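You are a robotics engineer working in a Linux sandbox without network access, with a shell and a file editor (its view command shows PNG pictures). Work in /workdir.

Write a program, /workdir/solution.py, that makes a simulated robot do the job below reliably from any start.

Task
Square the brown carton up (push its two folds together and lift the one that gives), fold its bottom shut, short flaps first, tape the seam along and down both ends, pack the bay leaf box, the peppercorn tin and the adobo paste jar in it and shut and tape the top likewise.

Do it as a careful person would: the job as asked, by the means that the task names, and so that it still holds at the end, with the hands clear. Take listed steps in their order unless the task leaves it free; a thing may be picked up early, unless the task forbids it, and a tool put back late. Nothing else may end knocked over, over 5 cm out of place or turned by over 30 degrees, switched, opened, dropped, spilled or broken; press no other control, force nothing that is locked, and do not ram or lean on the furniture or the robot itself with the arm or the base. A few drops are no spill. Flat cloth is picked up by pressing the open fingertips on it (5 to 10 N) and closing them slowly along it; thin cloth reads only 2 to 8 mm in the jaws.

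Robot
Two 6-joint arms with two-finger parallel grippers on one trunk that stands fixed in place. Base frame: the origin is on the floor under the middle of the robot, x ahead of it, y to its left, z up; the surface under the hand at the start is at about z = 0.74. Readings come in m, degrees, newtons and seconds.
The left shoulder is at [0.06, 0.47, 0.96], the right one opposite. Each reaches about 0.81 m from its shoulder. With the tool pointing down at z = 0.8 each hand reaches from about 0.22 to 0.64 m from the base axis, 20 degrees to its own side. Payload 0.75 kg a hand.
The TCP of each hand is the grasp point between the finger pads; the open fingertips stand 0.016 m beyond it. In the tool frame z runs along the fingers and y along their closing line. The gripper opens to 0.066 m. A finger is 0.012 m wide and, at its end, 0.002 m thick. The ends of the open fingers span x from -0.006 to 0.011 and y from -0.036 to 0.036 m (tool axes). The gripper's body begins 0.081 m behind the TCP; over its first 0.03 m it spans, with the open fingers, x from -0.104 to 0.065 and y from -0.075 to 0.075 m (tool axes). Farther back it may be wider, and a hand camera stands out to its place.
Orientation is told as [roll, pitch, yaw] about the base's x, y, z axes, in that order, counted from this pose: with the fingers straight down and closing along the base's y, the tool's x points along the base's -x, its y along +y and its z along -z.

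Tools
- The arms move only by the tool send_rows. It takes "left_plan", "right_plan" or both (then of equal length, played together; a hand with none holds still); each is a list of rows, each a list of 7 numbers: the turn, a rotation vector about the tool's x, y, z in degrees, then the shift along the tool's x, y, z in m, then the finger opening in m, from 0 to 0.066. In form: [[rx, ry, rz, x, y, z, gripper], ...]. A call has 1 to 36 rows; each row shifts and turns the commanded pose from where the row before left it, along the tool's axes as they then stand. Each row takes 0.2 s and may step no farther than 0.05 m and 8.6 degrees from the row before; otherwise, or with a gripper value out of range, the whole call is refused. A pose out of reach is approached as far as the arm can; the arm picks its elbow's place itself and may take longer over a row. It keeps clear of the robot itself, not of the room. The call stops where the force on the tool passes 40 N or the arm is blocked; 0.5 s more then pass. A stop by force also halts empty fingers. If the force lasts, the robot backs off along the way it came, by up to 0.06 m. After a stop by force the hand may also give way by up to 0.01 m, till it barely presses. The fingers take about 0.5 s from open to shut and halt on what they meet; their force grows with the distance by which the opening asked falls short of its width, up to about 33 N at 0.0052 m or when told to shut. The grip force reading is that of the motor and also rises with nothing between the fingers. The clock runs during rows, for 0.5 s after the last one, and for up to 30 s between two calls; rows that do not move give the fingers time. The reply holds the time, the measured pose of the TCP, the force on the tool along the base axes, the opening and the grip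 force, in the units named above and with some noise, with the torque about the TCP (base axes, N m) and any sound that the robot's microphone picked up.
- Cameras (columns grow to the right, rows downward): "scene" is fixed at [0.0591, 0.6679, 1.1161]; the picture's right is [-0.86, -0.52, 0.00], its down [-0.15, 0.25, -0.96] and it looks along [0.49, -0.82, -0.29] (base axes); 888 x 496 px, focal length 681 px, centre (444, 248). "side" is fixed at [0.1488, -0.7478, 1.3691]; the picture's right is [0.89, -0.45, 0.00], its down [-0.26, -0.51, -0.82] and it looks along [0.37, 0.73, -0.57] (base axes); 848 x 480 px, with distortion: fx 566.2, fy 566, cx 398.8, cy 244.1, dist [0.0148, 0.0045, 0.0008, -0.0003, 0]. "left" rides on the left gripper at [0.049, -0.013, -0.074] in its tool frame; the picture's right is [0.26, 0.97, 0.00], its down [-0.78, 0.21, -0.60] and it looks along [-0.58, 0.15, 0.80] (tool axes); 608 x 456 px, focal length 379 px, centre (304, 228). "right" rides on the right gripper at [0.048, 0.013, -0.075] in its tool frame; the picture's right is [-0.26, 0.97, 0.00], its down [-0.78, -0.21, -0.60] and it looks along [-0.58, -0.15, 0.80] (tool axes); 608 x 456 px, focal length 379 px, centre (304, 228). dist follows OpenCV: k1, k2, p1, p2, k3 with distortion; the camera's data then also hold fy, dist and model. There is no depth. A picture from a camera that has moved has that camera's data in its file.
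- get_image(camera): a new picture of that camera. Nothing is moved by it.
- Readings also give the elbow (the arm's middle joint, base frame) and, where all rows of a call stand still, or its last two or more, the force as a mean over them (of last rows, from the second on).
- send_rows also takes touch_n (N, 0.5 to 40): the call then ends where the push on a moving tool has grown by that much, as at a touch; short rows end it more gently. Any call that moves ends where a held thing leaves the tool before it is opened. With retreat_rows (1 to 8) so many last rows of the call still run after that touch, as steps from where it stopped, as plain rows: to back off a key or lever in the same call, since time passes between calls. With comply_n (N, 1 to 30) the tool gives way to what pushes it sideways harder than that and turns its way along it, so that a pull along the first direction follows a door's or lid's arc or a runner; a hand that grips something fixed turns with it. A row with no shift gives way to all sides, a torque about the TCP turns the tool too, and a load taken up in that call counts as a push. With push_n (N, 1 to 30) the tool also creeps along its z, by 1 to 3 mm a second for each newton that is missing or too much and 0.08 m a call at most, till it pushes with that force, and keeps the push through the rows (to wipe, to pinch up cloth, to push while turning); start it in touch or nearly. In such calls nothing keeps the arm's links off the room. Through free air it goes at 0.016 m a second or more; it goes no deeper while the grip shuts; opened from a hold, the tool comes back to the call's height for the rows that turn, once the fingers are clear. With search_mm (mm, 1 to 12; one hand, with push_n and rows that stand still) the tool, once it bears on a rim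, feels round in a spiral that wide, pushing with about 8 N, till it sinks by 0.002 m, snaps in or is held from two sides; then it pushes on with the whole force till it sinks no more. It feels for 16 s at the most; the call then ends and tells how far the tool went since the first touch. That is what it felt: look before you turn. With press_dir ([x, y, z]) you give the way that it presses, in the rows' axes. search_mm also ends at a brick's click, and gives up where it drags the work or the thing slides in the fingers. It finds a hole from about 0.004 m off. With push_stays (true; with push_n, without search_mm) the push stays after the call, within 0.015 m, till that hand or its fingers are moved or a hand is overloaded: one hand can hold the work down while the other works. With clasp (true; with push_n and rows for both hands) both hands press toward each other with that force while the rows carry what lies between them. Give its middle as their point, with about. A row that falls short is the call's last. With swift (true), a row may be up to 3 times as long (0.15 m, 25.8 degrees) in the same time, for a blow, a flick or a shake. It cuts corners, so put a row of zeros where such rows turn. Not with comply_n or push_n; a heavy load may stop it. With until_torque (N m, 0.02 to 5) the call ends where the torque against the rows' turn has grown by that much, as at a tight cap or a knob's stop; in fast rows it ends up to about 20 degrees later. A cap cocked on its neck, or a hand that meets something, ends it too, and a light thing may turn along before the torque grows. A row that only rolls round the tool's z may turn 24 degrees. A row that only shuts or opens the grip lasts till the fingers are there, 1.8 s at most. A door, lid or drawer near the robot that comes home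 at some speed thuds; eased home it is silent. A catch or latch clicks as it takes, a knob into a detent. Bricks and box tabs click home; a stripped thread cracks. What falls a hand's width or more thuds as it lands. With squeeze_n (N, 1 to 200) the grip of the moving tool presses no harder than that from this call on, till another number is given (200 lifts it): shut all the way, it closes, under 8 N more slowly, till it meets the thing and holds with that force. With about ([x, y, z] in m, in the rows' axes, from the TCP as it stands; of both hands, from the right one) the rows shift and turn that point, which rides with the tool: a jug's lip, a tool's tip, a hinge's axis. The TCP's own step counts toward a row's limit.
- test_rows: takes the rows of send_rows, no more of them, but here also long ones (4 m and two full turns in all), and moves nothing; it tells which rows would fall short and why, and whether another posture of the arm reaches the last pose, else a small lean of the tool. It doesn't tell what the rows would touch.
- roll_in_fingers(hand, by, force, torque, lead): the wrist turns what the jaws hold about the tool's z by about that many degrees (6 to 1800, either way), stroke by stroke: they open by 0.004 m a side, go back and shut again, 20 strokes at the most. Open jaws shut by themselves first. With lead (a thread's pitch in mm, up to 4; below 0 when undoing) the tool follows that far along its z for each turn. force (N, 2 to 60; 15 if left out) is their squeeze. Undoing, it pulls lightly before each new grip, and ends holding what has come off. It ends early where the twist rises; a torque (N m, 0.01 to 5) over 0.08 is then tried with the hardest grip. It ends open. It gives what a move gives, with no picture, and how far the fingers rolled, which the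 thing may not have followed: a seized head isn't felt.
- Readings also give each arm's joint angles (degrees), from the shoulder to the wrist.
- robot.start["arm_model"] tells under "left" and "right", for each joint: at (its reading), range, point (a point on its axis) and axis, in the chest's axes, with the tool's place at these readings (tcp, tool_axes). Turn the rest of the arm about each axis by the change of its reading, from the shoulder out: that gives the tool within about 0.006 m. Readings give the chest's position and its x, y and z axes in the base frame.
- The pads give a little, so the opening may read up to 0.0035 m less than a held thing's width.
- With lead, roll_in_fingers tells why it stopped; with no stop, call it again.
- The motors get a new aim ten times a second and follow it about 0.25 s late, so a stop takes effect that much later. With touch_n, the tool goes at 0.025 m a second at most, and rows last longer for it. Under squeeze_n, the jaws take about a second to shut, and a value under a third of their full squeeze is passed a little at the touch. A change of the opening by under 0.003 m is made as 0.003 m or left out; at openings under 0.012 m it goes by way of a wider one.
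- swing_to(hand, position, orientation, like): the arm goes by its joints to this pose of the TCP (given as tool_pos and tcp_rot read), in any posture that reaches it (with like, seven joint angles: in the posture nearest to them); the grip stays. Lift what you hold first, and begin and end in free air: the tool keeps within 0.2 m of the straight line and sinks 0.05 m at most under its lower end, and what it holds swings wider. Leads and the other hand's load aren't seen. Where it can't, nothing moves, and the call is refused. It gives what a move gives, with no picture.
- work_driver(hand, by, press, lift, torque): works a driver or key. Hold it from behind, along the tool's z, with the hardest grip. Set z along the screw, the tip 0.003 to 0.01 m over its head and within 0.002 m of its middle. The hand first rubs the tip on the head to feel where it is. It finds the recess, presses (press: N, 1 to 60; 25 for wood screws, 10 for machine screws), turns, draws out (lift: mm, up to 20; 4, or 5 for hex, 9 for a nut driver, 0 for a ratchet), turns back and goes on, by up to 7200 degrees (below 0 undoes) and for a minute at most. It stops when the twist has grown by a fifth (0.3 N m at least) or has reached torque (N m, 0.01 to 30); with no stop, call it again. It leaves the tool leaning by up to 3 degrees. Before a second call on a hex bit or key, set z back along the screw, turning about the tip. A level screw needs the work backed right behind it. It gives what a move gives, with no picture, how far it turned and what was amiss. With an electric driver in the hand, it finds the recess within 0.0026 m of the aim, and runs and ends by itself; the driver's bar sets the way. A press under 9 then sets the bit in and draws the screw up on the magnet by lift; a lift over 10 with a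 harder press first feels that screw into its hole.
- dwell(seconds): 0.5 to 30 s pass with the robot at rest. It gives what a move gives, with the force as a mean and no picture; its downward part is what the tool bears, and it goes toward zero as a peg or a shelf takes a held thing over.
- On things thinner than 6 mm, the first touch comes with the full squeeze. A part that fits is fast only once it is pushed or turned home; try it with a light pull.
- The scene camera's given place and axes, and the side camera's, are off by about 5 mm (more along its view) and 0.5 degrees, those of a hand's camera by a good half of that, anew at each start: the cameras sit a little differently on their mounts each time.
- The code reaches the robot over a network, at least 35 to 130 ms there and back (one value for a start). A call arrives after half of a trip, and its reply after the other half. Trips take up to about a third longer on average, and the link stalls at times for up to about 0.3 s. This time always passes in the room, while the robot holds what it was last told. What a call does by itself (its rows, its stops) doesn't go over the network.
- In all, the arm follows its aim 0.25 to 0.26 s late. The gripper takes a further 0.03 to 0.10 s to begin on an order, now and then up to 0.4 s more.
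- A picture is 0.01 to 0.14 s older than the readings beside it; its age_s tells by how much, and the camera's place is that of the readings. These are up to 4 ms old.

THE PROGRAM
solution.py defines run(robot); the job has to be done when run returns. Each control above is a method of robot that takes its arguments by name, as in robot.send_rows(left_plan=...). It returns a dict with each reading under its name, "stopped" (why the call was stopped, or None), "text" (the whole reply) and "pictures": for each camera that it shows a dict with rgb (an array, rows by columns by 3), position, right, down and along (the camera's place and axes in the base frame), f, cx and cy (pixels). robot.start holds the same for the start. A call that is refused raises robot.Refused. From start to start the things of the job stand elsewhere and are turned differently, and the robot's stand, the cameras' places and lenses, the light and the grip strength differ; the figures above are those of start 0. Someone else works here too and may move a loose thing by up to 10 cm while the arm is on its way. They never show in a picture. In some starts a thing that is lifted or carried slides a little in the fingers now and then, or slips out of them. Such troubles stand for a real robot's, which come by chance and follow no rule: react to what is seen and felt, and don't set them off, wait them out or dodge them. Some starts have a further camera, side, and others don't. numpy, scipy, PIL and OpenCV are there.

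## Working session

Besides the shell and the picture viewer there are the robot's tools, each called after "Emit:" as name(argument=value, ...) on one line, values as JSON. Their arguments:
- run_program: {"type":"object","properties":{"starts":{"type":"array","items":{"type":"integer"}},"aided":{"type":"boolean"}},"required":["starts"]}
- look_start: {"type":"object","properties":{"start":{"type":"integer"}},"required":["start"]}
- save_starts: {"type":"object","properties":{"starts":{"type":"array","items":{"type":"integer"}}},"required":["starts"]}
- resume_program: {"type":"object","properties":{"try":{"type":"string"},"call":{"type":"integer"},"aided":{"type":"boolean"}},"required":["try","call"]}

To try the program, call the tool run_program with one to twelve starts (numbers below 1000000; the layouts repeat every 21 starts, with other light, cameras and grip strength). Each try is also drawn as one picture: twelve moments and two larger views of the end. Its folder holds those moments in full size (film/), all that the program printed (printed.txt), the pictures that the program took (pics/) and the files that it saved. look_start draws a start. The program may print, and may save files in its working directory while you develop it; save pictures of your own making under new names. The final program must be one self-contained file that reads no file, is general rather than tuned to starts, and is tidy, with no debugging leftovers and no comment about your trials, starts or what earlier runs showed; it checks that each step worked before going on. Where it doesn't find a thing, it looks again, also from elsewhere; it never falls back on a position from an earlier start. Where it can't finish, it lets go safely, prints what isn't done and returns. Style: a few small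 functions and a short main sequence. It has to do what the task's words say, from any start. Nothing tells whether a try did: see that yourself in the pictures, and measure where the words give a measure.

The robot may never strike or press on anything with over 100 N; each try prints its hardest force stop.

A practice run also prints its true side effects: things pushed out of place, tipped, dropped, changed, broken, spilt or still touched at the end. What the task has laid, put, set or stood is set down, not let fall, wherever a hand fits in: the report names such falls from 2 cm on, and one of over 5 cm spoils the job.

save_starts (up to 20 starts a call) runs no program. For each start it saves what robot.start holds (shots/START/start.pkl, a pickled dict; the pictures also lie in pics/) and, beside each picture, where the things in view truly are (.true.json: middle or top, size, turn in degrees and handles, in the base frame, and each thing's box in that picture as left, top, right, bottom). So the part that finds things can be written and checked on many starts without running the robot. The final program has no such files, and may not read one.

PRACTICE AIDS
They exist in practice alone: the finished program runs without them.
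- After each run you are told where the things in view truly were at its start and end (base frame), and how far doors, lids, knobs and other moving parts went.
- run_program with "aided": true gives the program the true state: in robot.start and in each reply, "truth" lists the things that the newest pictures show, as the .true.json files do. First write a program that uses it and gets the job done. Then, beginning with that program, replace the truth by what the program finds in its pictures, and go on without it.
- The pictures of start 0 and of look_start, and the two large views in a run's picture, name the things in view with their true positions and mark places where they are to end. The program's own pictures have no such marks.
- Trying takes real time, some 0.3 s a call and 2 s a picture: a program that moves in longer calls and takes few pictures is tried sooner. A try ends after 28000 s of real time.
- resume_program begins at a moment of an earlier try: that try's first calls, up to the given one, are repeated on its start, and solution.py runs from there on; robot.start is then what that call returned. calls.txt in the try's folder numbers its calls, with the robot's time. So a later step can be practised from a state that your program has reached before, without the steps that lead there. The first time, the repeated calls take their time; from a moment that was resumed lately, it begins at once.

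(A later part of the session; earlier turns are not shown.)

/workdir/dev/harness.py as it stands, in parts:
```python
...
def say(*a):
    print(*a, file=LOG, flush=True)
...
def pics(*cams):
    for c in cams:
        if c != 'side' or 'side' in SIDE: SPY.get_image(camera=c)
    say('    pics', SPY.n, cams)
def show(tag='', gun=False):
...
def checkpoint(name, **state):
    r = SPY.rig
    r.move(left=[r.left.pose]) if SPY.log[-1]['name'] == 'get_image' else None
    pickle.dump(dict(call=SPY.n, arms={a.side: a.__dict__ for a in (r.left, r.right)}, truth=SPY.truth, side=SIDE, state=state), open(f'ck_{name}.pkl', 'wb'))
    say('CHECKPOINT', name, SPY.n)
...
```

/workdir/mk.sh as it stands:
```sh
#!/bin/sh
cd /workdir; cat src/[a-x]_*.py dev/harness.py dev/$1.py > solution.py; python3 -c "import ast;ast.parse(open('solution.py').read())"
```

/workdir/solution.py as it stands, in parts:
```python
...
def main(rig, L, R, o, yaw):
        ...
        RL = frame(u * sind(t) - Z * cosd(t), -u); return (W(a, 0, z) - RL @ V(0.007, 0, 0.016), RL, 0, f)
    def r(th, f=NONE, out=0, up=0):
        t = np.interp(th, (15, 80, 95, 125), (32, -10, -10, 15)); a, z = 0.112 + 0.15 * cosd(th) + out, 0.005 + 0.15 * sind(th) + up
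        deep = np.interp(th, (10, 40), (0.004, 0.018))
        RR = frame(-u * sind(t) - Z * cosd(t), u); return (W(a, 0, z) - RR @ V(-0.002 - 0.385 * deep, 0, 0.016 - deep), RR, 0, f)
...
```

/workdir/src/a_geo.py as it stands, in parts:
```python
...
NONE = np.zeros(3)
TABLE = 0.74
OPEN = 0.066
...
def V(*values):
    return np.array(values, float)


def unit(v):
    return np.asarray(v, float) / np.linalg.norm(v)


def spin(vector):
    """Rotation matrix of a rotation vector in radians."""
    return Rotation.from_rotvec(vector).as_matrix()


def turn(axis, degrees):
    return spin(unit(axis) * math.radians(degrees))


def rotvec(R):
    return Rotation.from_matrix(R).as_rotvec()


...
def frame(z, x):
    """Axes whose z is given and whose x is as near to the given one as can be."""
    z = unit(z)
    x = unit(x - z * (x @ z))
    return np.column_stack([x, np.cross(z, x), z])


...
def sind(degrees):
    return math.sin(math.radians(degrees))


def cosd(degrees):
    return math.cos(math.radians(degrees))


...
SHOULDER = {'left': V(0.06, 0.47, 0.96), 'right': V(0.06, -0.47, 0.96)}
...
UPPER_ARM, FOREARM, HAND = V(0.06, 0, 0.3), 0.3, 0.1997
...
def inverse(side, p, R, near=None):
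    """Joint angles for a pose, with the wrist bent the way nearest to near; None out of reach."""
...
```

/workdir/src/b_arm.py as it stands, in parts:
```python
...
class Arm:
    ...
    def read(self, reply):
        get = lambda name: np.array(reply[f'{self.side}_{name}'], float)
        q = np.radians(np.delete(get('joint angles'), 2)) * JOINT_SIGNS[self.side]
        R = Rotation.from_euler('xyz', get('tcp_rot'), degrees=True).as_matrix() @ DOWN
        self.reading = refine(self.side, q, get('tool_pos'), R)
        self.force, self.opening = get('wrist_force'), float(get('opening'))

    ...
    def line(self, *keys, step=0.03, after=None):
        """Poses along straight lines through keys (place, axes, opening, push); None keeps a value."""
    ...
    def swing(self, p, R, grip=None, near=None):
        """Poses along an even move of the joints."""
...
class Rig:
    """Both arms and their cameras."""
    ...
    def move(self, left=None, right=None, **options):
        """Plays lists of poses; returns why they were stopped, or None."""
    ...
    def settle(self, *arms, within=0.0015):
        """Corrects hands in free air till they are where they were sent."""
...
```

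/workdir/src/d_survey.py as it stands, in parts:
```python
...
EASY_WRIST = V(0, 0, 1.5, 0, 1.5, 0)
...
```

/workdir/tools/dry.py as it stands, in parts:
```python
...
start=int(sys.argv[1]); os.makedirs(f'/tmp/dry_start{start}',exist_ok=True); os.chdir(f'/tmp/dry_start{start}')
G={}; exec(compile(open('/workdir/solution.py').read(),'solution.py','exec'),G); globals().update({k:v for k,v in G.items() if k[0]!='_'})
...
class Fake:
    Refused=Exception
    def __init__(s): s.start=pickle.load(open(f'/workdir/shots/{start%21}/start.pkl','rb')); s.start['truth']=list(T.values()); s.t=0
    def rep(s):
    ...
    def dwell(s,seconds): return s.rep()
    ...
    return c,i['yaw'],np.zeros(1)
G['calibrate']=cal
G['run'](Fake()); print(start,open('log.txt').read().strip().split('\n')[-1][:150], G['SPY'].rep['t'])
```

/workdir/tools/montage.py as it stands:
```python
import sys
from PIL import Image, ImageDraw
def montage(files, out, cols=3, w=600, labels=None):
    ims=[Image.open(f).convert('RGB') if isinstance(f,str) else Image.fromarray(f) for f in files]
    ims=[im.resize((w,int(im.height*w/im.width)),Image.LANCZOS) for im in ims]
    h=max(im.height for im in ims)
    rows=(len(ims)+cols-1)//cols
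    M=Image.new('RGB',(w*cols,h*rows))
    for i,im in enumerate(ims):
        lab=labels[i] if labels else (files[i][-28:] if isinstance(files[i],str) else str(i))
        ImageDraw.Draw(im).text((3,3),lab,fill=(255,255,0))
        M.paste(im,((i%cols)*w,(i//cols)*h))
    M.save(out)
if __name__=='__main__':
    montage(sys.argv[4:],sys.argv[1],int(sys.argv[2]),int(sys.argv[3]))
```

```bash
cd /workdir && ./lg | sed 's/ b [-0].*t [^ ]* / /'
```

```text
runs/014_start10
    pics 30 ('side',)
[35] down t=72 l:e-1/0/2 F-7/8/10 r:e2/-1/3 F-11/-3/13 w 2.0 423/-38/742 -91/0
[37] in t=75 l:e-2/-5/2 F-3/18/2 r:e8/0/3 F-8/-17/4 w 2.0 422/-31/742 -90/0
[44] arc 90 t=85 l:e-1/-1/3 F-2/8/11 r:e11/-3/14 F-6/-11/14 w 86.1 423/-28/745 -89/2
[45]   back from 90 t=91 l:e-5/-6/3 F-2/1/6 r:e5/-2/1 F1/0/3 w 20.5 422/-33/744 -91/1
[50] arc 90 t=99 l:e-1/-2/3 F-1/4/8 r:e5/-0/5 F-9/-11/6 w 90.4 424/-30/745 -89/2
[52]   back from 90 t=131 l:e-1/-2/3 F-1/3/8 r:e5/-1/2 F1/1/3 w 42.2 424/-29/744 -89/1
[57] arc 101 t=139 l:e4/1/3 F1/5/6 r:e4/-7/-4 F-12/-17/-0 w 102.0 425/-36/745 -87/2
[59] left gone t=143 l:e-1/0/-0 F6/-2/-6 r:e2/-1/-11 F-7/-8/1 w 84.7 431/18/742 -90/0
CHECKPOINT press 59
[60] to 115 t=145 l:e-2/0/0 F6/-1/-5 r:e1/-5/-13 F5/5/2 w 96.9 430/18/742 -91/0
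[61]   back from 115 t=152 l:e-3/0/1 F5/-1/-6 r:e5/-1/5 F5/1/2 w 47.9 429/22/742 -92/0
[68] arc 101 t=164 l:e-2/-10/10 F1/-1/11 r:e-3/5/-3 F-10/-10/-0 w 2.0 425/-7/742 -92/0
[70] left gone t=167 l:e-2/-1/-0 F8/-1/-6 r:e1/2/-8 F-1/-0/2 w 8.3 425/-7/742 -92/0
[71] to 135 t=170 l:e-3/-1/0 F7/-1/-5 r:e1/-2/-6 F-8/-9/2 w 8.3 425/-7/742 -92/0
[72]   back from 135 t=177 l:e-4/-1/1 F5/-1/-5 r:e5/-0/2 F11/7/-2 w 8.3 425/-7/742 -92/0
[79] arc 101 t=190 l:e-8/-10/3 F-4/-0/7 r:e-2/5/-2 F-9/-8/0 w 9.6 417/-36/742 -91/0
[81] left gone t=193 l:e0/-1/-1 F8/-3/-6 r:e2/3/-8 F-2/-1/2 w 9.6 417/-36/742 -91/0
[82] to 155 t=197 l:e-1/-1/-0 F7/-2/-4 r:e3/-5/-6 F-10/-12/3 w 9.6 417/-36/742 -91/0
[83]   back from 155 t=204 l:e-2/-1/0 F4/-2/-5 r:e5/-0/2 F12/11/-2 w 9.6 417/-36/742 -91/0
    pics 85 ('side', 'scene')
CHECKPOINT sq 86
```

```bash
cd /workdir && cat > dev/e5.py <<'E'
RESUME = ('008_start10', 'cal')
def main(rig, L, R, o, yaw):
    pics('side'); B = turn(Z, yaw); u, v = B[:, 0], B[:, 1]; W = lambda a, b, z: o + B @ V(a, b, z)
    def l(a, z, f=NONE, t=25):
        RL = frame(u * sind(t) - Z * cosd(t), -u); return (W(a, 0, z) - RL @ V(0.007, 0, 0.016), RL, 0, f)
    def r(th, f=NONE, out=0, up=0, t=16):
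        a, z = 0.112 + 0.15 * cosd(th) + out, 0.005 + 0.15 * sind(th) + up
        RR = frame(-u * sind(t) - Z * cosd(t), -v); s = np.sign(RR[:, 1] @ u)
        return (W(a, 0, z) - RR @ V(0.0025, s * 0.033, 0.012), RR, OPEN, f)
    wall = lambda: SPY.truth['left wall']['now']
    rig.move(left=L.swing(*l(-0.13, 0.07)[:3], EASY_WRIST), right=R.swing(*r(0, NONE, .01, .09)[:3], EASY_WRIST))
    rig.move(left=L.line(l(-0.128, 0.012), step=0.02), right=R.line(r(0, NONE, .012, .02), step=0.02)); rig.settle(L, R)
    rig.move(left=L.line(l(-0.128, -.001, -Z), step=0.005), right=R.line(r(0, NONE, .012, .0), step=0.005)); show('down')
    o = o - u * 0.008
    rig.move(right=R.line(r(0, NONE, 0, .0), step=0.005))
    rig.move(left=L.line(l(-0.12, -.001, 18 * u - Z)), right=R.line(r(0, -18 * u, 0, .0))); show('in')
    for th in (8, 16, 30, 45, 60, 75, 84):
        F = np.interp(th, (10, 20, 45, 90), (18, 12, 6, 4)); d = unit(u * (0.22 + 0.15 * cosd(th)) + Z * 0.15 * sind(th))
        rig.move(left=L.line(l(-0.12, -.001, F * (d @ u) * u - Z, np.interp(th, (30, 75), (25, 38)))), right=R.line(r(th, -F * d, 0, np.interp(th, (15, 60), (0, -0.003))), step=0.008)); show(f'arc {th}')
    rad = lambda th, N=None: -(N or np.interp(th, (95, 125), (14, 4))) * (u * cosd(th) + Z * sind(th)) + 1.5 * (Z * cosd(th) - u * sind(th))
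    rig.move(right=R.line(r(84, rad(84), 0, -0.006))); show('press'); pics('side', 'scene')
    rig.move(left=L.line(l(-0.14, 0.005, NONE, 38), l(-0.22, 0.06, NONE, 38), l(-0.3, 0.12, NONE, 38))); show('left gone')
    checkpoint('press', o=o, yaw=yaw)
    for top in (100, 115, 130):
        rig.move(right=R.line(*[r(th, rad(th), 0, -0.006) for th in np.linspace(top - 12, top, 4)], step=0.012)); show(f'to {top}')
    for th in (120, 110, 100, 90):
        rig.move(right=R.line(r(th, rad(th, 4), 0, -0.006), step=0.008)); show(f'back {th}')
    rig.move(right=R.line(r(90, NONE, 0.004, 0.005), r(90, NONE, 0.02, 0.05), step=0.008)); show('free'); SPY.dwell(seconds=20); show('later')
    pics('side', 'scene'); checkpoint('sq', o=o, yaw=yaw)
E
./mk.sh e5
```

```text
(no output)
```

Emit:
resume_program(try="008_start10", call=29, aided=true)

```text
start 10: the program ran to its end; ended at 122 s after 30 calls; force stops 0; side effects: parcel tray was pushed out of place; picture: runs/015_start10/film.png
truly, at the start (base frame, m): brown carton middle [0.423, -0.038, 0.742], turned -91.0 degrees; bay leaf box middle [0.579, 0.196, 0.762], turned -166.0 degrees; brown carton inside top [0.379, -0.037, 0.818], turned -91.0 degrees; peppercorn tin middle [0.565, 0.275, 0.764], turned -170.0 degrees; adobo paste jar middle [0.55, 0.353, 0.764], turned -170.0 degrees; pink tray middle [0.565, 0.275, 0.747], turned -170.0 degrees; brown carton left bottom flap middle [0.339, -0.001, 0.748], turned to 0.0 degrees (shut 90.0, open 0.0); brown carton front bottom flap middle [0.335, -0.036, 0.742], turned to 0.0 degrees (shut 90.0, open 0.0); brown carton left wall middle [0.424, -0.003, 0.748], turned to 2.0 degrees (shut 90.0, open 0.0); brown carton back bottom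 flap middle [0.332, -0.186, 0.751], turned to 0.0 degrees (shut 90.0, open 0.0); brown carton right bottom flap middle [0.335, -0.221, 0.744], turned to -0.0 degrees (shut 90.0, open 0.0); brown carton back wall middle [0.421, -0.188, 0.751], turned to 178.0 degrees (shut 90.0, open 0.0); brown carton left top flap middle [0.509, -0.004, 0.748], turned to 0.0 degrees (shut 90.0, open 0.0); brown carton right wall middle [0.42, -0.223, 0.744], turned to 2.0 degrees (shut 90.0, open 0.0); brown carton front top flap middle [0.512, -0.039, 0.742], turned to 0.0 degrees (shut 90.0, open 0.0); brown carton back top flap middle [0.51, -0.189, 0.751], turned to 0.0 degrees (shut 90.0, open 0.0)
truly, at the end (base frame, m): brown carton middle [0.406, 0.102, 0.742], turned -87.0 degrees; bay leaf box middle [0.59, 0.276, 0.762], turned -173.0 degrees; brown carton inside top [0.361, 0.099, 0.819], turned -87.0 degrees; peppercorn tin middle [0.586, 0.356, 0.764], turned -177.0 degrees; adobo paste jar middle [0.581, 0.436, 0.764], turned -177.0 degrees; brown carton left wall middle [0.404, 0.137, 0.748], turned to 2.0 degrees (shut 90.0, open 0.0); brown carton left top flap middle [0.489, 0.142, 0.748], turned to -0.1 degrees (shut 90.0, open 0.0); brown carton left bottom flap middle [0.319, 0.132, 0.748], turned to 0.3 degrees (shut 90.0, open 0.0); pink tray middle [0.586, 0.357, 0.747], turned -177.0 degrees; brown carton front top flap middle [0.495, 0.108, 0.742], turned to 0.4 degrees (shut 90.0, open 0.0); brown carton right wall middle [0.417, -0.083, 0.744], turned to 2.0 degrees (shut 90.0, open 0.0); brown carton back wall middle [0.415, -0.047, 0.751], turned to 178.0 degrees (shut 90.0, open 0.0); brown carton right top flap middle [0.502, -0.077, 0.744],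 turned to 0.1 degrees (shut 90.0, open 0.0); brown carton front bottom flap middle [0.317, 0.097, 0.742], turned to -0.0 degrees (shut 90.0, open 0.0); brown carton back top flap middle [0.504, -0.042, 0.751], turned to 0.3 degrees (shut 90.0, open 0.0); brown carton back bottom flap middle [0.326, -0.053, 0.751], turned to 0.2 degrees (shut 90.0, open 0.0)
truly, parts that move: brown carton left bottom flap turns from 90 (shut) to 0 (open) degrees: 0 at the start, 0 to 0.3 on the way, 0.3 at the end; brown carton front bottom flap turns from 90 (shut) to 0 (open) degrees: 0 at the start, 0 to 0 on the way, -0 at the end; brown carton left wall turns from 90 (shut) to 0 (open) degrees: 2 at the start, 2 to 2 on the way, 2 at the end; brown carton back bottom flap turns from 90 (shut) to 0 (open) degrees: 0 at the start, 0 to 0.2 on the way, 0.2 at the end; brown carton right bottom flap turns from 90 (shut) to 0 (open) degrees: -0 at the start, -0 to -0 on the way, 0 at the end; brown carton back wall turns from 90 (shut) to 0 (open) degrees: 178 at the start, 178 to 178 on the way, 178 at the end; brown carton left top flap turns from 90 (shut) to 0 (open) degrees: 0 at the start, -1.3 to 0 on the way, -0.1 at the end; brown carton right wall turns from 90 (shut) to 0 (open) degrees: 2 at the start, 2 to 2 on the way, 2 at the end
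```

```bash
cd /workdir && ./lg | sed 's/ b [-0].*t [^ ]* / /'
```

```text
runs/015_start10
    pics 30 ('side',)
[34] down t=71 l:e-1/0/2 F-9/9/12 r:e0/-1/-0 F3/1/4 o66 w 2.0 423/-38/742 -91/0
[36] in t=74 l:e-0/-4/2 F-4/19/2 r:e-0/3/-0 F-4/-17/2 o66 w 2.0 421/-30/743 -91/0
[37] arc 8 t=75 l:e-0/-4/2 F-4/20/3 r:e-1/1/-1 F-1/-15/-8 o66 w 2.0 421/-31/749 -91/3
[38] arc 16 t=77 l:e-0/-4/2 F-6/17/5 r:e0/-2/1 F-2/-14/-6 o66 w 2.0 421/-31/755 -91/6
[39] arc 30 t=78 l:e-0/-4/2 F-8/14/5 r:e4/-11/-2 F-1/-12/-6 o66 w 2.0 422/-30/764 -90/11
[40] arc 45 t=80 l:e1/-1/2 F3/3/5 r:e11/-25/-3 F-2/-14/-3 o66 w 2.0 426/-25/774 -89/16
[41] arc 60 t=82 l:e6/3/2 F2/5/6 r:e2/-6/1 F-8/-8/-0 o66 w 2.0 427/-12/795 -91/27
[42] arc 75 t=83 l:e3/-1/3 F0/4/8 r:e12/-16/2 F-8/-15/6 o66 w 2.0 428/-9/807 -89/34
[43] arc 84 t=84 l:e3/0/2 F-0/4/9 r:e18/-23/5 F-8/-20/9 o66 w 2.0 430/-5/812 -87/37
[44] press t=86 l:e4/2/2 F0/6/11 r:e22/-24/5 F-5/-20/28 o66 w 2.0 432/-4/811 -87/37
    pics 46 ('side', 'scene')
[47] left gone t=88 l:e-0/-0/-2 F7/-3/-5 r:e11/-5/-1 F-3/-9/16 o66 w 2.0 428/17/807 -89/36
CHECKPOINT press 47
[48] to 100 t=90 l:e-1/-0/-2 F8/-3/-5 r:e15/-10/0 F-9/-14/15 o66 w 2.0 430/53/807 -88/36
[49] to 115 t=91 l:e-1/0/-2 F7/-2/-5 r:e17/-10/9 F-9/-13/14 o66 w 2.0 435/92/806 -89/35
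[50] to 130 t=92 l:e-1/0/-2 F6/-1/-4 r:e20/-6/24 F-11/-17/17 o66 w 2.0 440/130/803 -90/34
[51] back 120 t=94 l:e-2/0/-2 F6/-2/-5 r:e6/2/13 F12/12/7 o66 w 2.0 424/116/805 -89/35
[52] back 110 t=95 l:e-2/0/-1 F5/-1/-5 r:e1/5/5 F10/12/4 o66 w 2.0 414/94/806 -87/35
[53] back 100 t=96 l:e-2/0/-1 F6/-2/-5 r:e-2/5/2 F11/11/3 o66 w 2.0 407/67/808 -86/36
[54] back 90 t=98 l:e-2/-0/-1 F5/-1/-4 r:e-4/5/-0 F10/10/3 o66 w 2.0 405/41/808 -86/36
[55] free t=100 l:e-2/-0/-1 F4/-2/-4 r:e-1/-1/-3 F1/0/-5 o66 w 2.0 406/102/742 -87/0
[56] later t=121 l:e-2/-0/-1 F4/-2/-4 r:e-1/-1/-3 F1/0/-5 o66 w 2.0 406/102/742 -87/0
    pics 58 ('side', 'scene')
CHECKPOINT sq 59
```

```bash
cd /workdir && python3 - <<'E'
s=open('dev/e5.py').read()
s=s.replace("def r(th, f=NONE, out=0, up=0, t=16):\n","def r(th, f=NONE, out=0, up=0):\n        t = np.interp(th, (30, 75), (25, 16)); deep = np.interp(th, (12, 45), (-0.0035, 0.004))\n")
s=s.replace("s * 0.033, 0.012)","s * 0.033, 0.016 - deep)")
s=s.replace("show(f'arc {th}')\n","show(f'arc {th}')\n        if wall() < th - 12: return\n")
open('dev/e5.py','w').write(s)
E
./mk.sh e5
```

```text
(no output)
```

Emit:
resume_program(try="008_start10", call=29, aided=true)

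```text
start 10: the program ran to its end; ended at 121 s after 30 calls; force stops 0; side effects: none; picture: runs/016_start10/film.png
truly, at the start (base frame, m): brown carton middle [0.423, -0.038, 0.742], turned -91.0 degrees; bay leaf box middle [0.579, 0.196, 0.762], turned -166.0 degrees; brown carton inside top [0.379, -0.037, 0.818], turned -91.0 degrees; peppercorn tin middle [0.565, 0.275, 0.764], turned -170.0 degrees; adobo paste jar middle [0.55, 0.353, 0.764], turned -170.0 degrees; pink tray middle [0.565, 0.275, 0.747], turned -170.0 degrees; brown carton left bottom flap middle [0.339, -0.001, 0.748], turned to 0.0 degrees (shut 90.0, open 0.0); brown carton front bottom flap middle [0.335, -0.036, 0.742], turned to 0.0 degrees (shut 90.0, open 0.0); brown carton left wall middle [0.424, -0.003, 0.748], turned to 2.0 degrees (shut 90.0, open 0.0); brown carton back bottom flap middle [0.332, -0.186, 0.751], turned to 0.0 degrees (shut 90.0, open 0.0); brown carton right bottom flap middle [0.335, -0.221, 0.744], turned to -0.0 degrees (shut 90.0, open 0.0); brown carton back wall middle [0.421, -0.188, 0.751], turned to 178.0 degrees (shut 90.0, open 0.0); brown carton left top flap middle [0.509, -0.004, 0.748], turned to 0.0 degrees (shut 90.0, open 0.0); brown carton right wall middle [0.42, -0.223, 0.744], turned to 2.0 degrees (shut 90.0, open 0.0); brown carton front top flap middle [0.512, -0.039, 0.742], turned to 0.0 degrees (shut 90.0, open 0.0); brown carton back top flap middle [0.51, -0.189, 0.751], turned to 0.0 degrees (shut 90.0, open 0.0)
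truly, at the end (base frame, m): brown carton middle [0.424, -0.061, 0.742], turned -91.0 degrees; bay leaf box middle [0.579, 0.196, 0.762], turned -166.0 degrees; peppercorn tin middle [0.565, 0.275, 0.764], turned -170.0 degrees; adobo paste jar middle [0.55, 0.353, 0.764], turned -170.0 degrees; brown carton back wall middle [0.424, -0.085, 0.893], turned to 99.3 degrees (shut 90.0, open 0.0); brown carton back bottom flap middle [0.335, -0.084, 0.893], turned to 0.0 degrees (shut 90.0, open 0.0); brown carton back top flap middle [0.513, -0.086, 0.893], turned to 0.0 degrees (shut 90.0, open 0.0); brown carton right wall middle [0.422, -0.185, 0.817], turned to 80.7 degrees (shut 90.0, open 0.0); brown carton right bottom flap middle [0.337, -0.184, 0.817], turned to -0.0 degrees (shut 90.0, open 0.0); brown carton right top flap middle [0.507, -0.186, 0.817], turned to -0.0 degrees (shut 90.0, open 0.0); pink tray middle [0.565, 0.275, 0.747], turned -170.0 degrees; brown carton left wall middle [0.425, 0.039, 0.818], turned to 80.7 degrees (shut 90.0, open 0.0); brown carton left bottom flap middle [0.34, 0.04, 0.818], turned to 0.0 degrees (shut 90.0, open 0.0); brown carton left top flap middle [0.51, 0.038, 0.818], turned to 0.0 degrees (shut 90.0, open 0.0); brown carton front bottom flap middle [0.335, -0.06, 0.742], turned to 0.0 degrees (shut 90.0, open 0.0); brown carton front top flap middle [0.513, -0.062, 0.742], turned to 0.0 degrees (shut 90.0, open 0.0)
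truly, parts that move: brown carton left bottom flap turns from 90 (shut) to 0 (open) degrees: 0 at the start, 0 to 0 on the way, 0 at the end; brown carton front bottom flap turns from 90 (shut) to 0 (open) degrees: 0 at the start, 0 to 0 on the way, 0 at the end; brown carton left wall turns from 90 (shut) to 0 (open) degrees: 2 at the start, 2 to 135 on the way, 80.7 at the end; brown carton back bottom flap turns from 90 (shut) to 0 (open) degrees: 0 at the start, 0 to 0 on the way, 0 at the end; brown carton right bottom flap turns from 90 (shut) to 0 (open) degrees: -0 at the start, -0 to -0 on the way, -0 at the end; brown carton back wall turns from 90 (shut) to 0 (open) degrees: 178 at the start, 45 to 178 on the way, 99.3 at the end; brown carton left top flap turns from 90 (shut) to 0 (open) degrees: 0 at the start, 0 to 0 on the way, 0 at the end; brown carton right wall turns from 90 (shut) to 0 (open) degrees: 2 at the start, 2 to 135 on the way, 80.7 at the end
```

```bash
cd /workdir && ./lg | sed 's/ b [-0].*t [^ ]* / /'
```

```text
runs/016_start10
    pics 30 ('side',)
[34] down t=71 l:e-0/-0/2 F-10/10/10 r:e-0/1/-0 F3/-1/3 o66 w 2.0 423/-38/742 -91/0
[36] in t=74 l:e-1/-4/2 F-2/18/2 r:e0/4/0 F-4/-15/0 o66 w 2.1 425/-31/742 -91/0
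[37] arc 8 t=75 l:e-1/-5/2 F-2/17/3 r:e-1/4/0 F-1/-13/-7 o66 w 10.4 423/-32/743 -91/0
[38] arc 16 t=76 l:e-1/-5/2 F-2/14/4 r:e-2/2/-1 F-1/-10/-7 o66 w 15.0 423/-32/744 -91/1
[39] arc 30 t=78 l:e-1/-5/2 F-0/9/4 r:e-1/0/-1 F-0/-7/-6 o66 w 30.0 423/-32/743 -91/0
[40] arc 45 t=80 l:e-0/-5/2 F5/0/2 r:e1/-6/-1 F-1/-6/-4 o66 w 43.2 424/-33/743 -91/1
[41] arc 60 t=81 l:e-0/-5/2 F5/1/5 r:e2/-7/1 F-10/-12/7 o66 w 58.2 424/-33/744 -90/1
[42] arc 75 t=83 l:e0/-4/2 F1/3/8 r:e4/-6/3 F-8/-10/8 o66 w 74.0 425/-32/744 -90/1
[43] arc 84 t=84 l:e0/-4/2 F1/2/8 r:e3/-3/5 F-5/-8/8 o66 w 84.6 425/-32/745 -90/1
[44] press t=85 l:e0/-4/2 F3/1/6 r:e4/0/9 F-6/-9/33 o65 w 86.0 425/-32/745 -90/2
    pics 46 ('side', 'scene')
[47] left gone t=88 l:e0/-0/-2 F9/-3/-6 r:e4/1/9 F-7/-9/32 o65 w 84.5 425/-31/742 -90/0
CHECKPOINT press 47
[48] to 100 t=89 l:e-1/-0/-2 F8/-2/-5 r:e3/2/8 F-7/-6/24 o64 w 101.4 425/-31/742 -90/0
[49] to 115 t=91 l:e-1/-0/-1 F8/-2/-4 r:e-4/3/-6 F-4/-2/6 o65 w 126.8 421/-55/742 -91/0
[50] to 130 t=92 l:e-1/-0/-1 F7/-2/-4 r:e9/-11/1 F-10/-14/11 o66 w 135.0 427/-53/742 -91/0
[51] back 120 t=93 l:e-1/-0/-1 F7/-1/-4 r:e-3/-3/-7 F12/14/1 o66 w 130.9 424/-58/742 -91/0
[52] back 110 t=95 l:e-1/-0/-1 F6/-2/-4 r:e-3/1/-5 F11/12/1 o66 w 123.1 424/-61/742 -91/0
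[53] back 100 t=96 l:e-1/-0/-1 F5/-1/-4 r:e-4/3/-1 F10/12/3 o66 w 113.3 424/-61/742 -91/0
[54] back 90 t=98 l:e-1/-0/-1 F6/-2/-4 r:e-4/6/5 F10/10/7 o66 w 104.1 424/-61/742 -91/0
[55] free t=100 l:e-1/-0/-1 F5/-1/-3 r:e-2/-2/-2 F-0/0/-6 o66 w 80.7 424/-61/742 -91/0
[56] later t=120 l:e-1/-0/-1 F5/-1/-3 r:e-2/-2/-2 F-0/0/-6 o66 w 80.7 424/-61/742 -91/0
    pics 58 ('side', 'scene')
CHECKPOINT sq 59
```

```bash
cd /workdir && cat > dev/e6.py <<'E'
RESUME = ('016_start10', 'press')
def main(rig, L, R, o, yaw):
    B = turn(Z, yaw); u, v = B[:, 0], B[:, 1]; W = lambda a, b, z: o + B @ V(a, b, z)
    def r(th, f=NONE, out=0, up=0):
        t = 16; deep = 0.004
        a, z = 0.112 + 0.15 * cosd(th) + out, 0.005 + 0.15 * sind(th) + up
        RR = frame(-u * sind(t) - Z * cosd(t), -v); s = np.sign(RR[:, 1] @ u)
        return (W(a, 0, z) - RR @ V(0.0025, s * 0.033, 0.016 - deep), RR, OPEN, f)
    f = lambda th: -np.interp(th, (85, 95, 105, 120), (10, 7, 4, 2.5)) * Z - u * np.interp(th, (85, 105), (2, 0))
    for top in (96, 108, 120, 132, 144, 150):
        rig.move(right=R.line(*[r(th, f(th), 0, -0.004) for th in np.linspace(max(top - 12, 85) if top < 150 else 145, top, 4)], step=0.012)); show(f'to {top}')
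    pics('side')
    for th in (135, 120, 110, 100, 95, 90):
        rig.move(right=R.line(r(th, NONE, 0, 0.002), step=0.008)); show(f'back {th}')
    rig.move(right=R.line(r(90, NONE, 0.004, 0.01), r(90, NONE, 0.02, 0.05), step=0.008)); show('free'); SPY.dwell(seconds=20); show('later')
    pics('side', 'scene'); checkpoint('sq', o=o, yaw=yaw)
E
./mk.sh e6
```

```text
(no output)
```

Emit:
resume_program(try="016_start10", call=47, aided=true)

```text
start 10: the program ran to its end; ended at 128 s after 18 calls; force stops 1, the hardest at 40 N; side effects: none; picture: runs/017_start10/film.png
truly, at the start (base frame, m): brown carton middle [0.423, -0.038, 0.742], turned -91.0 degrees; bay leaf box middle [0.579, 0.196, 0.762], turned -166.0 degrees; brown carton inside top [0.379, -0.037, 0.818], turned -91.0 degrees; peppercorn tin middle [0.565, 0.275, 0.764], turned -170.0 degrees; adobo paste jar middle [0.55, 0.353, 0.764], turned -170.0 degrees; pink tray middle [0.565, 0.275, 0.747], turned -170.0 degrees; brown carton left bottom flap middle [0.339, -0.001, 0.748], turned to 0.0 degrees (shut 90.0, open 0.0); brown carton front bottom flap middle [0.335, -0.036, 0.742], turned to 0.0 degrees (shut 90.0, open 0.0); brown carton left wall middle [0.424, -0.003, 0.748], turned to 2.0 degrees (shut 90.0, open 0.0); brown carton back bottom flap middle [0.332, -0.186, 0.751], turned to 0.0 degrees (shut 90.0, open 0.0); brown carton right bottom flap middle [0.335, -0.221, 0.744], turned to -0.0 degrees (shut 90.0, open 0.0); brown carton back wall middle [0.421, -0.188, 0.751], turned to 178.0 degrees (shut 90.0, open 0.0); brown carton left top flap middle [0.509, -0.004, 0.748], turned to 0.0 degrees (shut 90.0, open 0.0); brown carton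 right wall middle [0.42, -0.223, 0.744], turned to 2.0 degrees (shut 90.0, open 0.0); brown carton front top flap middle [0.512, -0.039, 0.742], turned to 0.0 degrees (shut 90.0, open 0.0); brown carton back top flap middle [0.51, -0.189, 0.751], turned to 0.0 degrees (shut 90.0, open 0.0)
truly, at the end (base frame, m): brown carton middle [0.432, -0.024, 0.742], turned -90.0 degrees; bay leaf box middle [0.579, 0.196, 0.762], turned -166.0 degrees; peppercorn tin middle [0.565, 0.275, 0.764], turned -170.0 degrees; adobo paste jar middle [0.55, 0.353, 0.764], turned -170.0 degrees; brown carton back wall middle [0.432, -0.033, 0.895], turned to 93.4 degrees (shut 90.0, open 0.0); brown carton back bottom flap middle [0.344, -0.032, 0.895], turned to 0.0 degrees (shut 90.0, open 0.0); brown carton right wall middle [0.432, -0.14, 0.818], turned to 86.6 degrees (shut 90.0, open 0.0); brown carton back top flap middle [0.521, -0.033, 0.895], turned to 0.0 degrees (shut 90.0, open 0.0); brown carton right bottom flap middle [0.347, -0.14, 0.818], turned to -0.0 degrees (shut 90.0, open 0.0); brown carton right top flap middle [0.516, -0.141, 0.818], turned to -0.0 degrees (shut 90.0, open 0.0); pink tray middle [0.565, 0.275, 0.747], turned -170.0 degrees; brown carton left wall middle [0.433, 0.083, 0.819], turned to 86.6 degrees (shut 90.0, open 0.0); brown carton left bottom flap middle [0.348, 0.084, 0.819], turned to -0.0 degrees (shut 90.0, open 0.0); brown carton left top flap middle [0.518, 0.083, 0.819], turned to -0.0 degrees (shut 90.0, open 0.0); brown carton front bottom flap middle [0.344, -0.023, 0.742], turned to 0.0 degrees (shut 90.0, open 0.0); brown carton front top flap middle [0.521, -0.025, 0.742], turned to 0.0 degrees (shut 90.0, open 0.0)
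truly, parts that move: brown carton left bottom flap turns from 90 (shut) to 0 (open) degrees: 0 at the start, 0 to 0 on the way, -0 at the end; brown carton front bottom flap turns from 90 (shut) to 0 (open) degrees: 0 at the start, 0 to 0 on the way, 0 at the end; brown carton left wall turns from 90 (shut) to 0 (open) degrees: 2 at the start, 2 to 135 on the way, 86.6 at the end; brown carton back bottom flap turns from 90 (shut) to 0 (open) degrees: 0 at the start, 0 to 0 on the way, 0 at the end; brown carton right bottom flap turns from 90 (shut) to 0 (open) degrees: -0 at the start, -0 to -0 on the way, -0 at the end; brown carton back wall turns from 90 (shut) to 0 (open) degrees: 178 at the start, 45 to 178 on the way, 93.4 at the end; brown carton left top flap turns from 90 (shut) to 0 (open) degrees: 0 at the start, 0 to 0 on the way, -0 at the end; brown carton right wall turns from 90 (shut) to 0 (open) degrees: 2 at the start, 2 to 135 on the way, 86.6 at the end
```

```bash
cd /workdir && ./lg | sed 's/ b [-0].*t [^ ]* / /'
```

```text
runs/017_start10
[48] to 96 t=89 l:e-1/-0/-2 F7/-2/-5 r:e3/0/7 F-5/-6/16 o65 w 96.4 425/-31/742 -90/0
[49] to 108 t=91 l:e-1/-0/-2 F8/-2/-5 r:e2/2/6 F-5/-4/11 o65 w 109.2 425/-31/742 -90/0
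[50] to 120 t=92 l:e-1/-0/-1 F8/-2/-4 r:e-3/2/-1 F-8/-6/4 o66 w 125.9 422/-42/742 -90/0
[51] to 132 t=94 l:e-1/-0/-1 F7/-2/-5 r:e1/-4/2 F-12/-14/8 o66 w 135.0 423/-42/742 -91/0
[52] to 144 t=95 l:e-1/-0/-1 F7/-2/-5 r:e12/-5/26 F-14/-19/23 o66 w 135.0 435/-21/742 -90/0
    call 53 stopped in row 4 (right hand): the force on the tool passed its limit at 40 N (the readings are from after the stop); the commanded pose is now the measured one
[53] to 150 t=96 l:e-2/0/-1 F-0/0/-0 r:e0/0/0 F-2/-3/-1 o66 w 135.0 439/-12/742 -90/0
    pics 54 ('side',)
[55] back 135 t=98 l:e-1/0/-1 F0/0/-0 r:e-1/2/11 F13/16/1 o66 w 130.5 433/-20/742 -91/0
[56] back 120 t=100 l:e-1/0/-1 F1/0/0 r:e1/1/5 F12/14/-0 o66 w 117.3 433/-24/742 -90/0
[57] back 110 t=101 l:e-1/0/-1 F0/0/-0 r:e1/-0/4 F14/12/0 o66 w 107.1 433/-24/742 -90/0
[58] back 100 t=102 l:e-1/0/-1 F0/0/-0 r:e-0/-0/4 F12/12/-1 o66 w 97.2 433/-24/742 -90/0
[59] back 95 t=103 l:e-1/0/-1 F0/0/-1 r:e1/-1/4 F12/11/-0 o66 w 92.1 432/-24/742 -90/0
[60] back 90 t=104 l:e-1/0/-1 F0/0/-1 r:e-0/-0/4 F13/11/-2 o66 w 87.2 432/-24/742 -90/0
[61] free t=106 l:e-1/0/-1 F0/1/0 r:e-1/-1/3 F1/1/-6 o66 w 86.6 432/-24/742 -90/0
[62] later t=127 l:e-1/0/-1 F0/1/0 r:e-1/-1/3 F1/1/-6 o66 w 86.6 432/-24/742 -90/0
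    pics 64 ('side', 'scene')
CHECKPOINT sq 65
```

```bash
cd /workdir && cat >> dev/harness.py <<'E'
def box_truth():
    """Centre of the box from its walls."""
    T = SPY.truth; new = [n for n in ('brown carton', 'back wall', 'left wall', 'right wall') if T[n]['call'] == SPY.n]
    c = lambda n: V(*T[n]['centre']); say('   ', new, *[c(n) for n in ('brown carton', 'back wall', 'left wall', 'right wall')])
    return (c('left wall') + c('right wall')) / 2, unit(c('right wall') - c('left wall'))
E
cat > dev/e7.py <<'E'
RESUME = ('017_start10', 'sq')
HALF = V(0.1135, 0.0507, 0.0785)
def quarter(rig, c0, B0, c1, B1):
    L, R = rig.left, rig.right
    m = unit((B0.T + B1.T) @ Z)
    def hand(s, c, B, gap=0, force=0):
        Rt = frame(-s * X * cosd(30) - m * sind(30), -m)
        return c + B @ (s * (HALF[0] + gap) * X - Rt @ V(-0.002, 0, 0.016)), B @ Rt, OPEN, -s * force * B[:, 0]
    up = lambda k, h: (k[0] + Z * h, *k[1:])
    rig.move(left=L.swing(*up(hand(-1, c0, B0, 0.04), 0.12)[:3], EASY_WRIST), right=R.swing(*up(hand(1, c0, B0, 0.04), 0.12)[:3], EASY_WRIST))
    rig.move(left=L.line(hand(-1, c0, B0, 0.02)), right=R.line(hand(1, c0, B0, 0.02))); rig.settle(L, R); show('beside')
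    rig.move(left=L.line(hand(-1, c0, B0), hand(-1, c0, B0, 0, 6), step=0.007), right=R.line(hand(1, c0, B0), hand(1, c0, B0, 0, 6), step=0.007)); show('clasp')
    w = rotvec(B1 @ B0.T); hi0, hi1 = V(*c0[:2], TABLE + 0.165), V(*c1[:2], TABLE + 0.165)
    path = [(c0 + (hi0 - c0) * t, B0) for t in np.linspace(0, 1, 6)[1:]] + [(hi0 + (hi1 - hi0) * t, spin(w * t) @ B0) for t in np.linspace(0, 1, 19)[1:]]
    rig.move(left=[hand(-1, c, B, 0, 6) for c, B in path], right=[hand(1, c, B, 0, 6) for c, B in path]); pics('side'); show('turned')
    path = [(hi1 + (c1 - hi1) * t, B1) for t in np.linspace(0, 1, 7)[1:]]
    rig.move(left=[hand(-1, c, B, 0, 6) for c, B in path], right=[hand(1, c, B, 0, 6) for c, B in path]); show('down')
    rig.move(left=L.line(hand(-1, c1, B1), hand(-1, c1, B1, 0.025), step=0.008), right=R.line(hand(1, c1, B1), hand(1, c1, B1, 0.025), step=0.008)); pics('side'); show('free')
def main(rig, L, R, o, yaw):
    pics('side'); c0, u = box_truth(); B0 = frame(Z, u)
    S = turn(Z, -110); c1 = V(0.42, -0.16, TABLE + 0.126)
    quarter(rig, c0, B0, c1, S @ turn(X, -90))
    c, u = box_truth(); S = frame(Z, u); rim = V(*c[:2], TABLE + 0.178); W = lambda a, b, z: rim + S @ V(a, b, z)
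    checkpoint('inv', rim=rim, S=S)
    def short(s, an, r=0.055, t=55):
        Rt = frame(-s * X * sind(t) - Z * cosd(t), -Z)
        tip = V(s * (0.11 - r * sind(an) + 0.0035 * cosd(an)), 0, -0.0037 + r * cosd(an) + 0.0035 * sind(an))
        return W(*tip) - S @ Rt @ V(0.002, 0, 0.016), S @ Rt, OPEN, NONE
    rig.move(left=L.line(short(-1, -25)), right=R.line(short(1, -25)))
    for top in (45, 90):
        rig.move(left=L.line(*[short(-1, a) for a in range(-10, top + 1, 5)]), right=R.line(*[short(1, a) for a in range(-10, top + 1, 5)])); show(f'short {top}')
        rig.move(left=L.line(*[short(-1, a) for a in range(top, -11, -5)]), right=R.line(*[short(1, a) for a in range(top, -11, -5)])); show('back')
    pics('side', 'scene'); box_truth()
    checkpoint('short', rim=rim, S=S)
E
./mk.sh e7
```

```text
(no output)
```

Emit:
resume_program(try="017_start10", call=65, aided=true)

```text
start 10: the program ran to its end; ended at 138 s after 7 calls; force stops 1, the hardest at 40 N; side effects: parcel right is still touched; parcel left is still touched; picture: runs/018_start10/film.png
truly, at the start (base frame, m): brown carton middle [0.423, -0.038, 0.742], turned -91.0 degrees; bay leaf box middle [0.579, 0.196, 0.762], turned -166.0 degrees; brown carton inside top [0.379, -0.037, 0.818], turned -91.0 degrees; peppercorn tin middle [0.565, 0.275, 0.764], turned -170.0 degrees; adobo paste jar middle [0.55, 0.353, 0.764], turned -170.0 degrees; pink tray middle [0.565, 0.275, 0.747], turned -170.0 degrees; brown carton left bottom flap middle [0.339, -0.001, 0.748], turned to 0.0 degrees (shut 90.0, open 0.0); brown carton front bottom flap middle [0.335, -0.036, 0.742], turned to 0.0 degrees (shut 90.0, open 0.0); brown carton left wall middle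 [0.424, -0.003, 0.748], turned to 2.0 degrees (shut 90.0, open 0.0); brown carton back bottom flap middle [0.332, -0.186, 0.751], turned to 0.0 degrees (shut 90.0, open 0.0); brown carton right bottom flap middle [0.335, -0.221, 0.744], turned to -0.0 degrees (shut 90.0, open 0.0); brown carton back wall middle [0.421, -0.188, 0.751], turned to 178.0 degrees (shut 90.0, open 0.0); brown carton left top flap middle [0.509, -0.004, 0.748], turned to 0.0 degrees (shut 90.0, open 0.0); brown carton right wall middle [0.42, -0.223, 0.744], turned to 2.0 degrees (shut 90.0, open 0.0); brown carton front top flap middle [0.512, -0.039, 0.742], turned to 0.0 degrees (shut 90.0, open 0.0); brown carton back top flap middle [0.51, -0.189, 0.751], turned to 0.0 degrees (shut 90.0, open 0.0)
truly, at the end (base frame, m): brown carton middle [0.437, -0.026, 0.742], turned -87.0 degrees; bay leaf box middle [0.579, 0.196, 0.762], turned -166.0 degrees; peppercorn tin middle [0.565, 0.275, 0.764], turned -170.0 degrees; adobo paste jar middle [0.55, 0.353, 0.764], turned -170.0 degrees; brown carton left wall middle [0.432, 0.08, 0.819], turned to 85.6 degrees (shut 90.0, open 0.0); brown carton right wall middle [0.444, -0.143, 0.818], turned to 85.6 degrees (shut 90.0, open 0.0); brown carton right bottom flap middle [0.359, -0.148, 0.818], turned to -0.0 degrees (shut 90.0, open 0.0); brown carton left bottom flap middle [0.347, 0.076, 0.819], turned to -0.0 degrees (shut 90.0, open 0.0); brown carton left top flap middle [0.517, 0.085, 0.819], turned to -0.0 degrees (shut 90.0, open 0.0); brown carton right top flap middle [0.528, -0.139, 0.818], turned to -0.0 degrees (shut 90.0, open 0.0); brown carton back wall middle [0.438, -0.037, 0.895], turned to 94.4 degrees (shut 90.0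, open 0.0); brown carton back bottom flap middle [0.349, -0.042, 0.895], turned to 0.0 degrees (shut 90.0, open 0.0); brown carton front bottom flap middle [0.349, -0.03, 0.742], turned to 0.0 degrees (shut 90.0, open 0.0); brown carton front top flap middle [0.526, -0.021, 0.742], turned to 0.0 degrees (shut 90.0, open 0.0); brown carton back top flap middle [0.527, -0.033, 0.895], turned to 0.0 degrees (shut 90.0, open 0.0); pink tray middle [0.565, 0.275, 0.747], turned -170.0 degrees
truly, parts that move: brown carton left bottom flap turns from 90 (shut) to 0 (open) degrees: 0 at the start, 0 to 0 on the way, -0 at the end; brown carton front bottom flap turns from 90 (shut) to 0 (open) degrees: 0 at the start, 0 to 0 on the way, 0 at the end; brown carton left wall turns from 90 (shut) to 0 (open) degrees: 2 at the start, 2 to 135 on the way, 85.6 at the end; brown carton back bottom flap turns from 90 (shut) to 0 (open) degrees: 0 at the start, 0 to 0 on the way, 0 at the end; brown carton right bottom flap turns from 90 (shut) to 0 (open) degrees: -0 at the start, -0 to -0 on the way, -0 at the end; brown carton back wall turns from 90 (shut) to 0 (open) degrees: 178 at the start, 45 to 178 on the way, 94.4 at the end; brown carton left top flap turns from 90 (shut) to 0 (open) degrees: 0 at the start, 0 to 0 on the way, -0 at the end; brown carton right wall turns from 90 (shut) to 0 (open) degrees: 2 at the start, 2 to 135 on the way, 85.6 at the end
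^^^^^^^^
  File "solution.py", line 195, in row
    q = self.solve(p, R) - self.errors[:6]
        ~~~~~~~~~~^^^^^^
  File "solution.py", line 184, in solve
    raise Trouble(f'the {self.side} hand cannot reach {np.round(p, 3)}')
<run_path>.Trouble: the left hand cannot reach [ 0.463 -0.017  0.915]
```

```bash
cd /workdir && ./lg; python3 tools/montage.py view/a.png 2 640 $(ls $(ls -d runs/* | tail -1)/pics/*.png | tail -4)
```

```text
runs/018_start10
    pics 66 ('side',)
    ['brown carton', 'back wall', 'left wall', 'right wall'] [ 0.432 -0.024  0.742] [ 0.432 -0.033  0.895] [0.433 0.083 0.819] [ 0.432 -0.14   0.818]
[71] beside t=137 l:e-1/-1/-1 F5/-4/-8 o66 r:e0/1/-0 F-5/-2/5 o66 w 86.6 b -0/-0/0/0 t -0/-0/0/0 432/-24/742 -90/0
[72] clasp t=138 l:e-2/-0/3 F-2/7/-1 o66 r:e1/-1/-2 F-5/-7/3 o66 w 85.6 b -0/-0/0/0 t -0/-0/0/0 437/-26/742 -87/0
Traceback (most recent call last):
  File "solution.py", line 557, in run
    try: main(rig, rig.left, rig.right, **(ck['state'] if ck else {}))
         ~~~~^^^^^^^^^^^^^^^^^^^^^^^^^^^^^^^^^^^^^^^^^^^^^^^^^^^^^^^^^
  File "solution.py", line 589, in main
    quarter(rig, c0, B0, c1, S @ turn(X, -90))
    ~~~~~~~^^^^^^^^^^^^^^^^^^^^^^^^^^^^^^^^^^^
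  File "solution.py", line 582, in quarter
    rig.move(left=[hand(-1, c, B, 0, 6) for c, B in path], right=[hand(1, c, B, 0, 6) for c, B in path]); pics('side'); show('turned')
    ~~~~~~~~^^^^^^^^^^^^^^^^^^^^^^^^^^^^^^^^^^^^^^^^^^^^^^^^^^^^^^^^^^^^^^^^^^^^^^^^^^^^^^^^^^^^^^^^^^^^
  File "solution.py", line 249, in move
    plans = {arm.side + '_plan': [arm.row(*path[min(i, len(path) - 1)]) for i in rows]
                                  ~~~~~~~^^^^^^^^^^^^^^^^^^^^^^^^^^^^^^
  File "solution.py", line 195, in row
    q = self.solve(p, R) - self.errors[:6]
        ~~~~~~~~~~^^^^^^
  File "solution.py", line 184, in solve
    raise Trouble(f'the {self.side} hand cannot reach {np.round(p, 3)}')
<run_path>.Trouble: the left hand cannot reach [ 0.463 -0.017  0.915]
```

View /workdir/view/a.png

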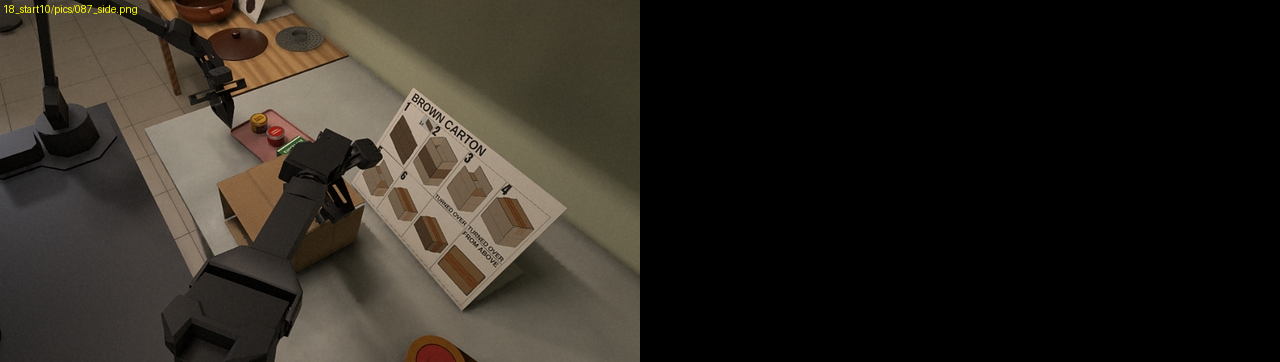

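```bash
cd /workdir && python3 - <<'E'
s=open('tools/dry.py').read()
s=s.replace("s.start['truth']=list(T.values()); s.t=0","s.start['truth']=[] if RESUME else list(T.values()); s.t=0")
s=s.replace("G['calibrate']=cal\n","""G['calibrate']=cal
G['DRY']=True
if len(sys.argv)>2:
    old=Rig.move
    def move(rig,left=None,right=None,**o):
        for a,path in ((rig.left,left),(rig.right,right)):
            if not path: continue
            q=a.target+a.errors[:6]; Q=[q]; W=[]
            for k in path:
                q1=inverse(a.side,k[0],k[1],q)
                if q1 is None: print('   unreachable',a.side,k[0],'span',np.linalg.norm(k[0]-k[1][:,2]*HAND-SHOULDER[a.side]).round(3)); break
                q=q1; Q.append(q); W.append(k[0]-k[1][:,2]*HAND)
            Q=np.degrees(Q); W=np.array(W).reshape(-1,3)
            if len(W): print(G['SPY'].n,sys._getframe(1).f_lineno,a.side[0],'span %.3f'%np.linalg.norm(W-SHOULDER[a.side],axis=1).max(),'wx %.2f wz %.2f'%(W[:,0].min(),W[:,2].min()),' '.join(f'{x:.0f}>{y:.0f}' for x,y in zip(Q[0,2:],Q[-1,2:])),'min|j5| %.0f'%np.abs(Q[:,4]).min(),'jump %.0f'%np.abs(np.diff(Q,axis=0)).max())
        return old(rig,left,right,**o)
    Rig.move=move
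""")
open('tools/dry.py','w').write(s)
E
python3 tools/dry.py 10 v 2>&1 | tail -12
```

```text
   unreachable left [ 0.4628 -0.0166  0.9154] span 0.607
69 582 l span 0.591 wx 0.36 wz 0.91 117>37 45>119 -49>-83 30>-114 min|j5| 37 jump 13
69 582 r span 0.331 wx 0.36 wz 0.91 124>126 -50>-104 -55>-74 -32>86 min|j5| 46 jump 7
^^^^^^^^^^^^^^^^^^^
  File "solution.py", line 195, in row
    q = self.solve(p, R) - self.errors[:6]
        ~~~~~~~~~~^^^^^^
  File "solution.py", line 184, in solve
    raise Trouble(f'the {self.side} hand cannot reach {np.round(p, 3)}')
Trouble: the left hand cannot reach [ 0.463 -0.017  0.915]

10 Trouble: the left hand cannot reach [ 0.463 -0.017  0.915] 7.5
```

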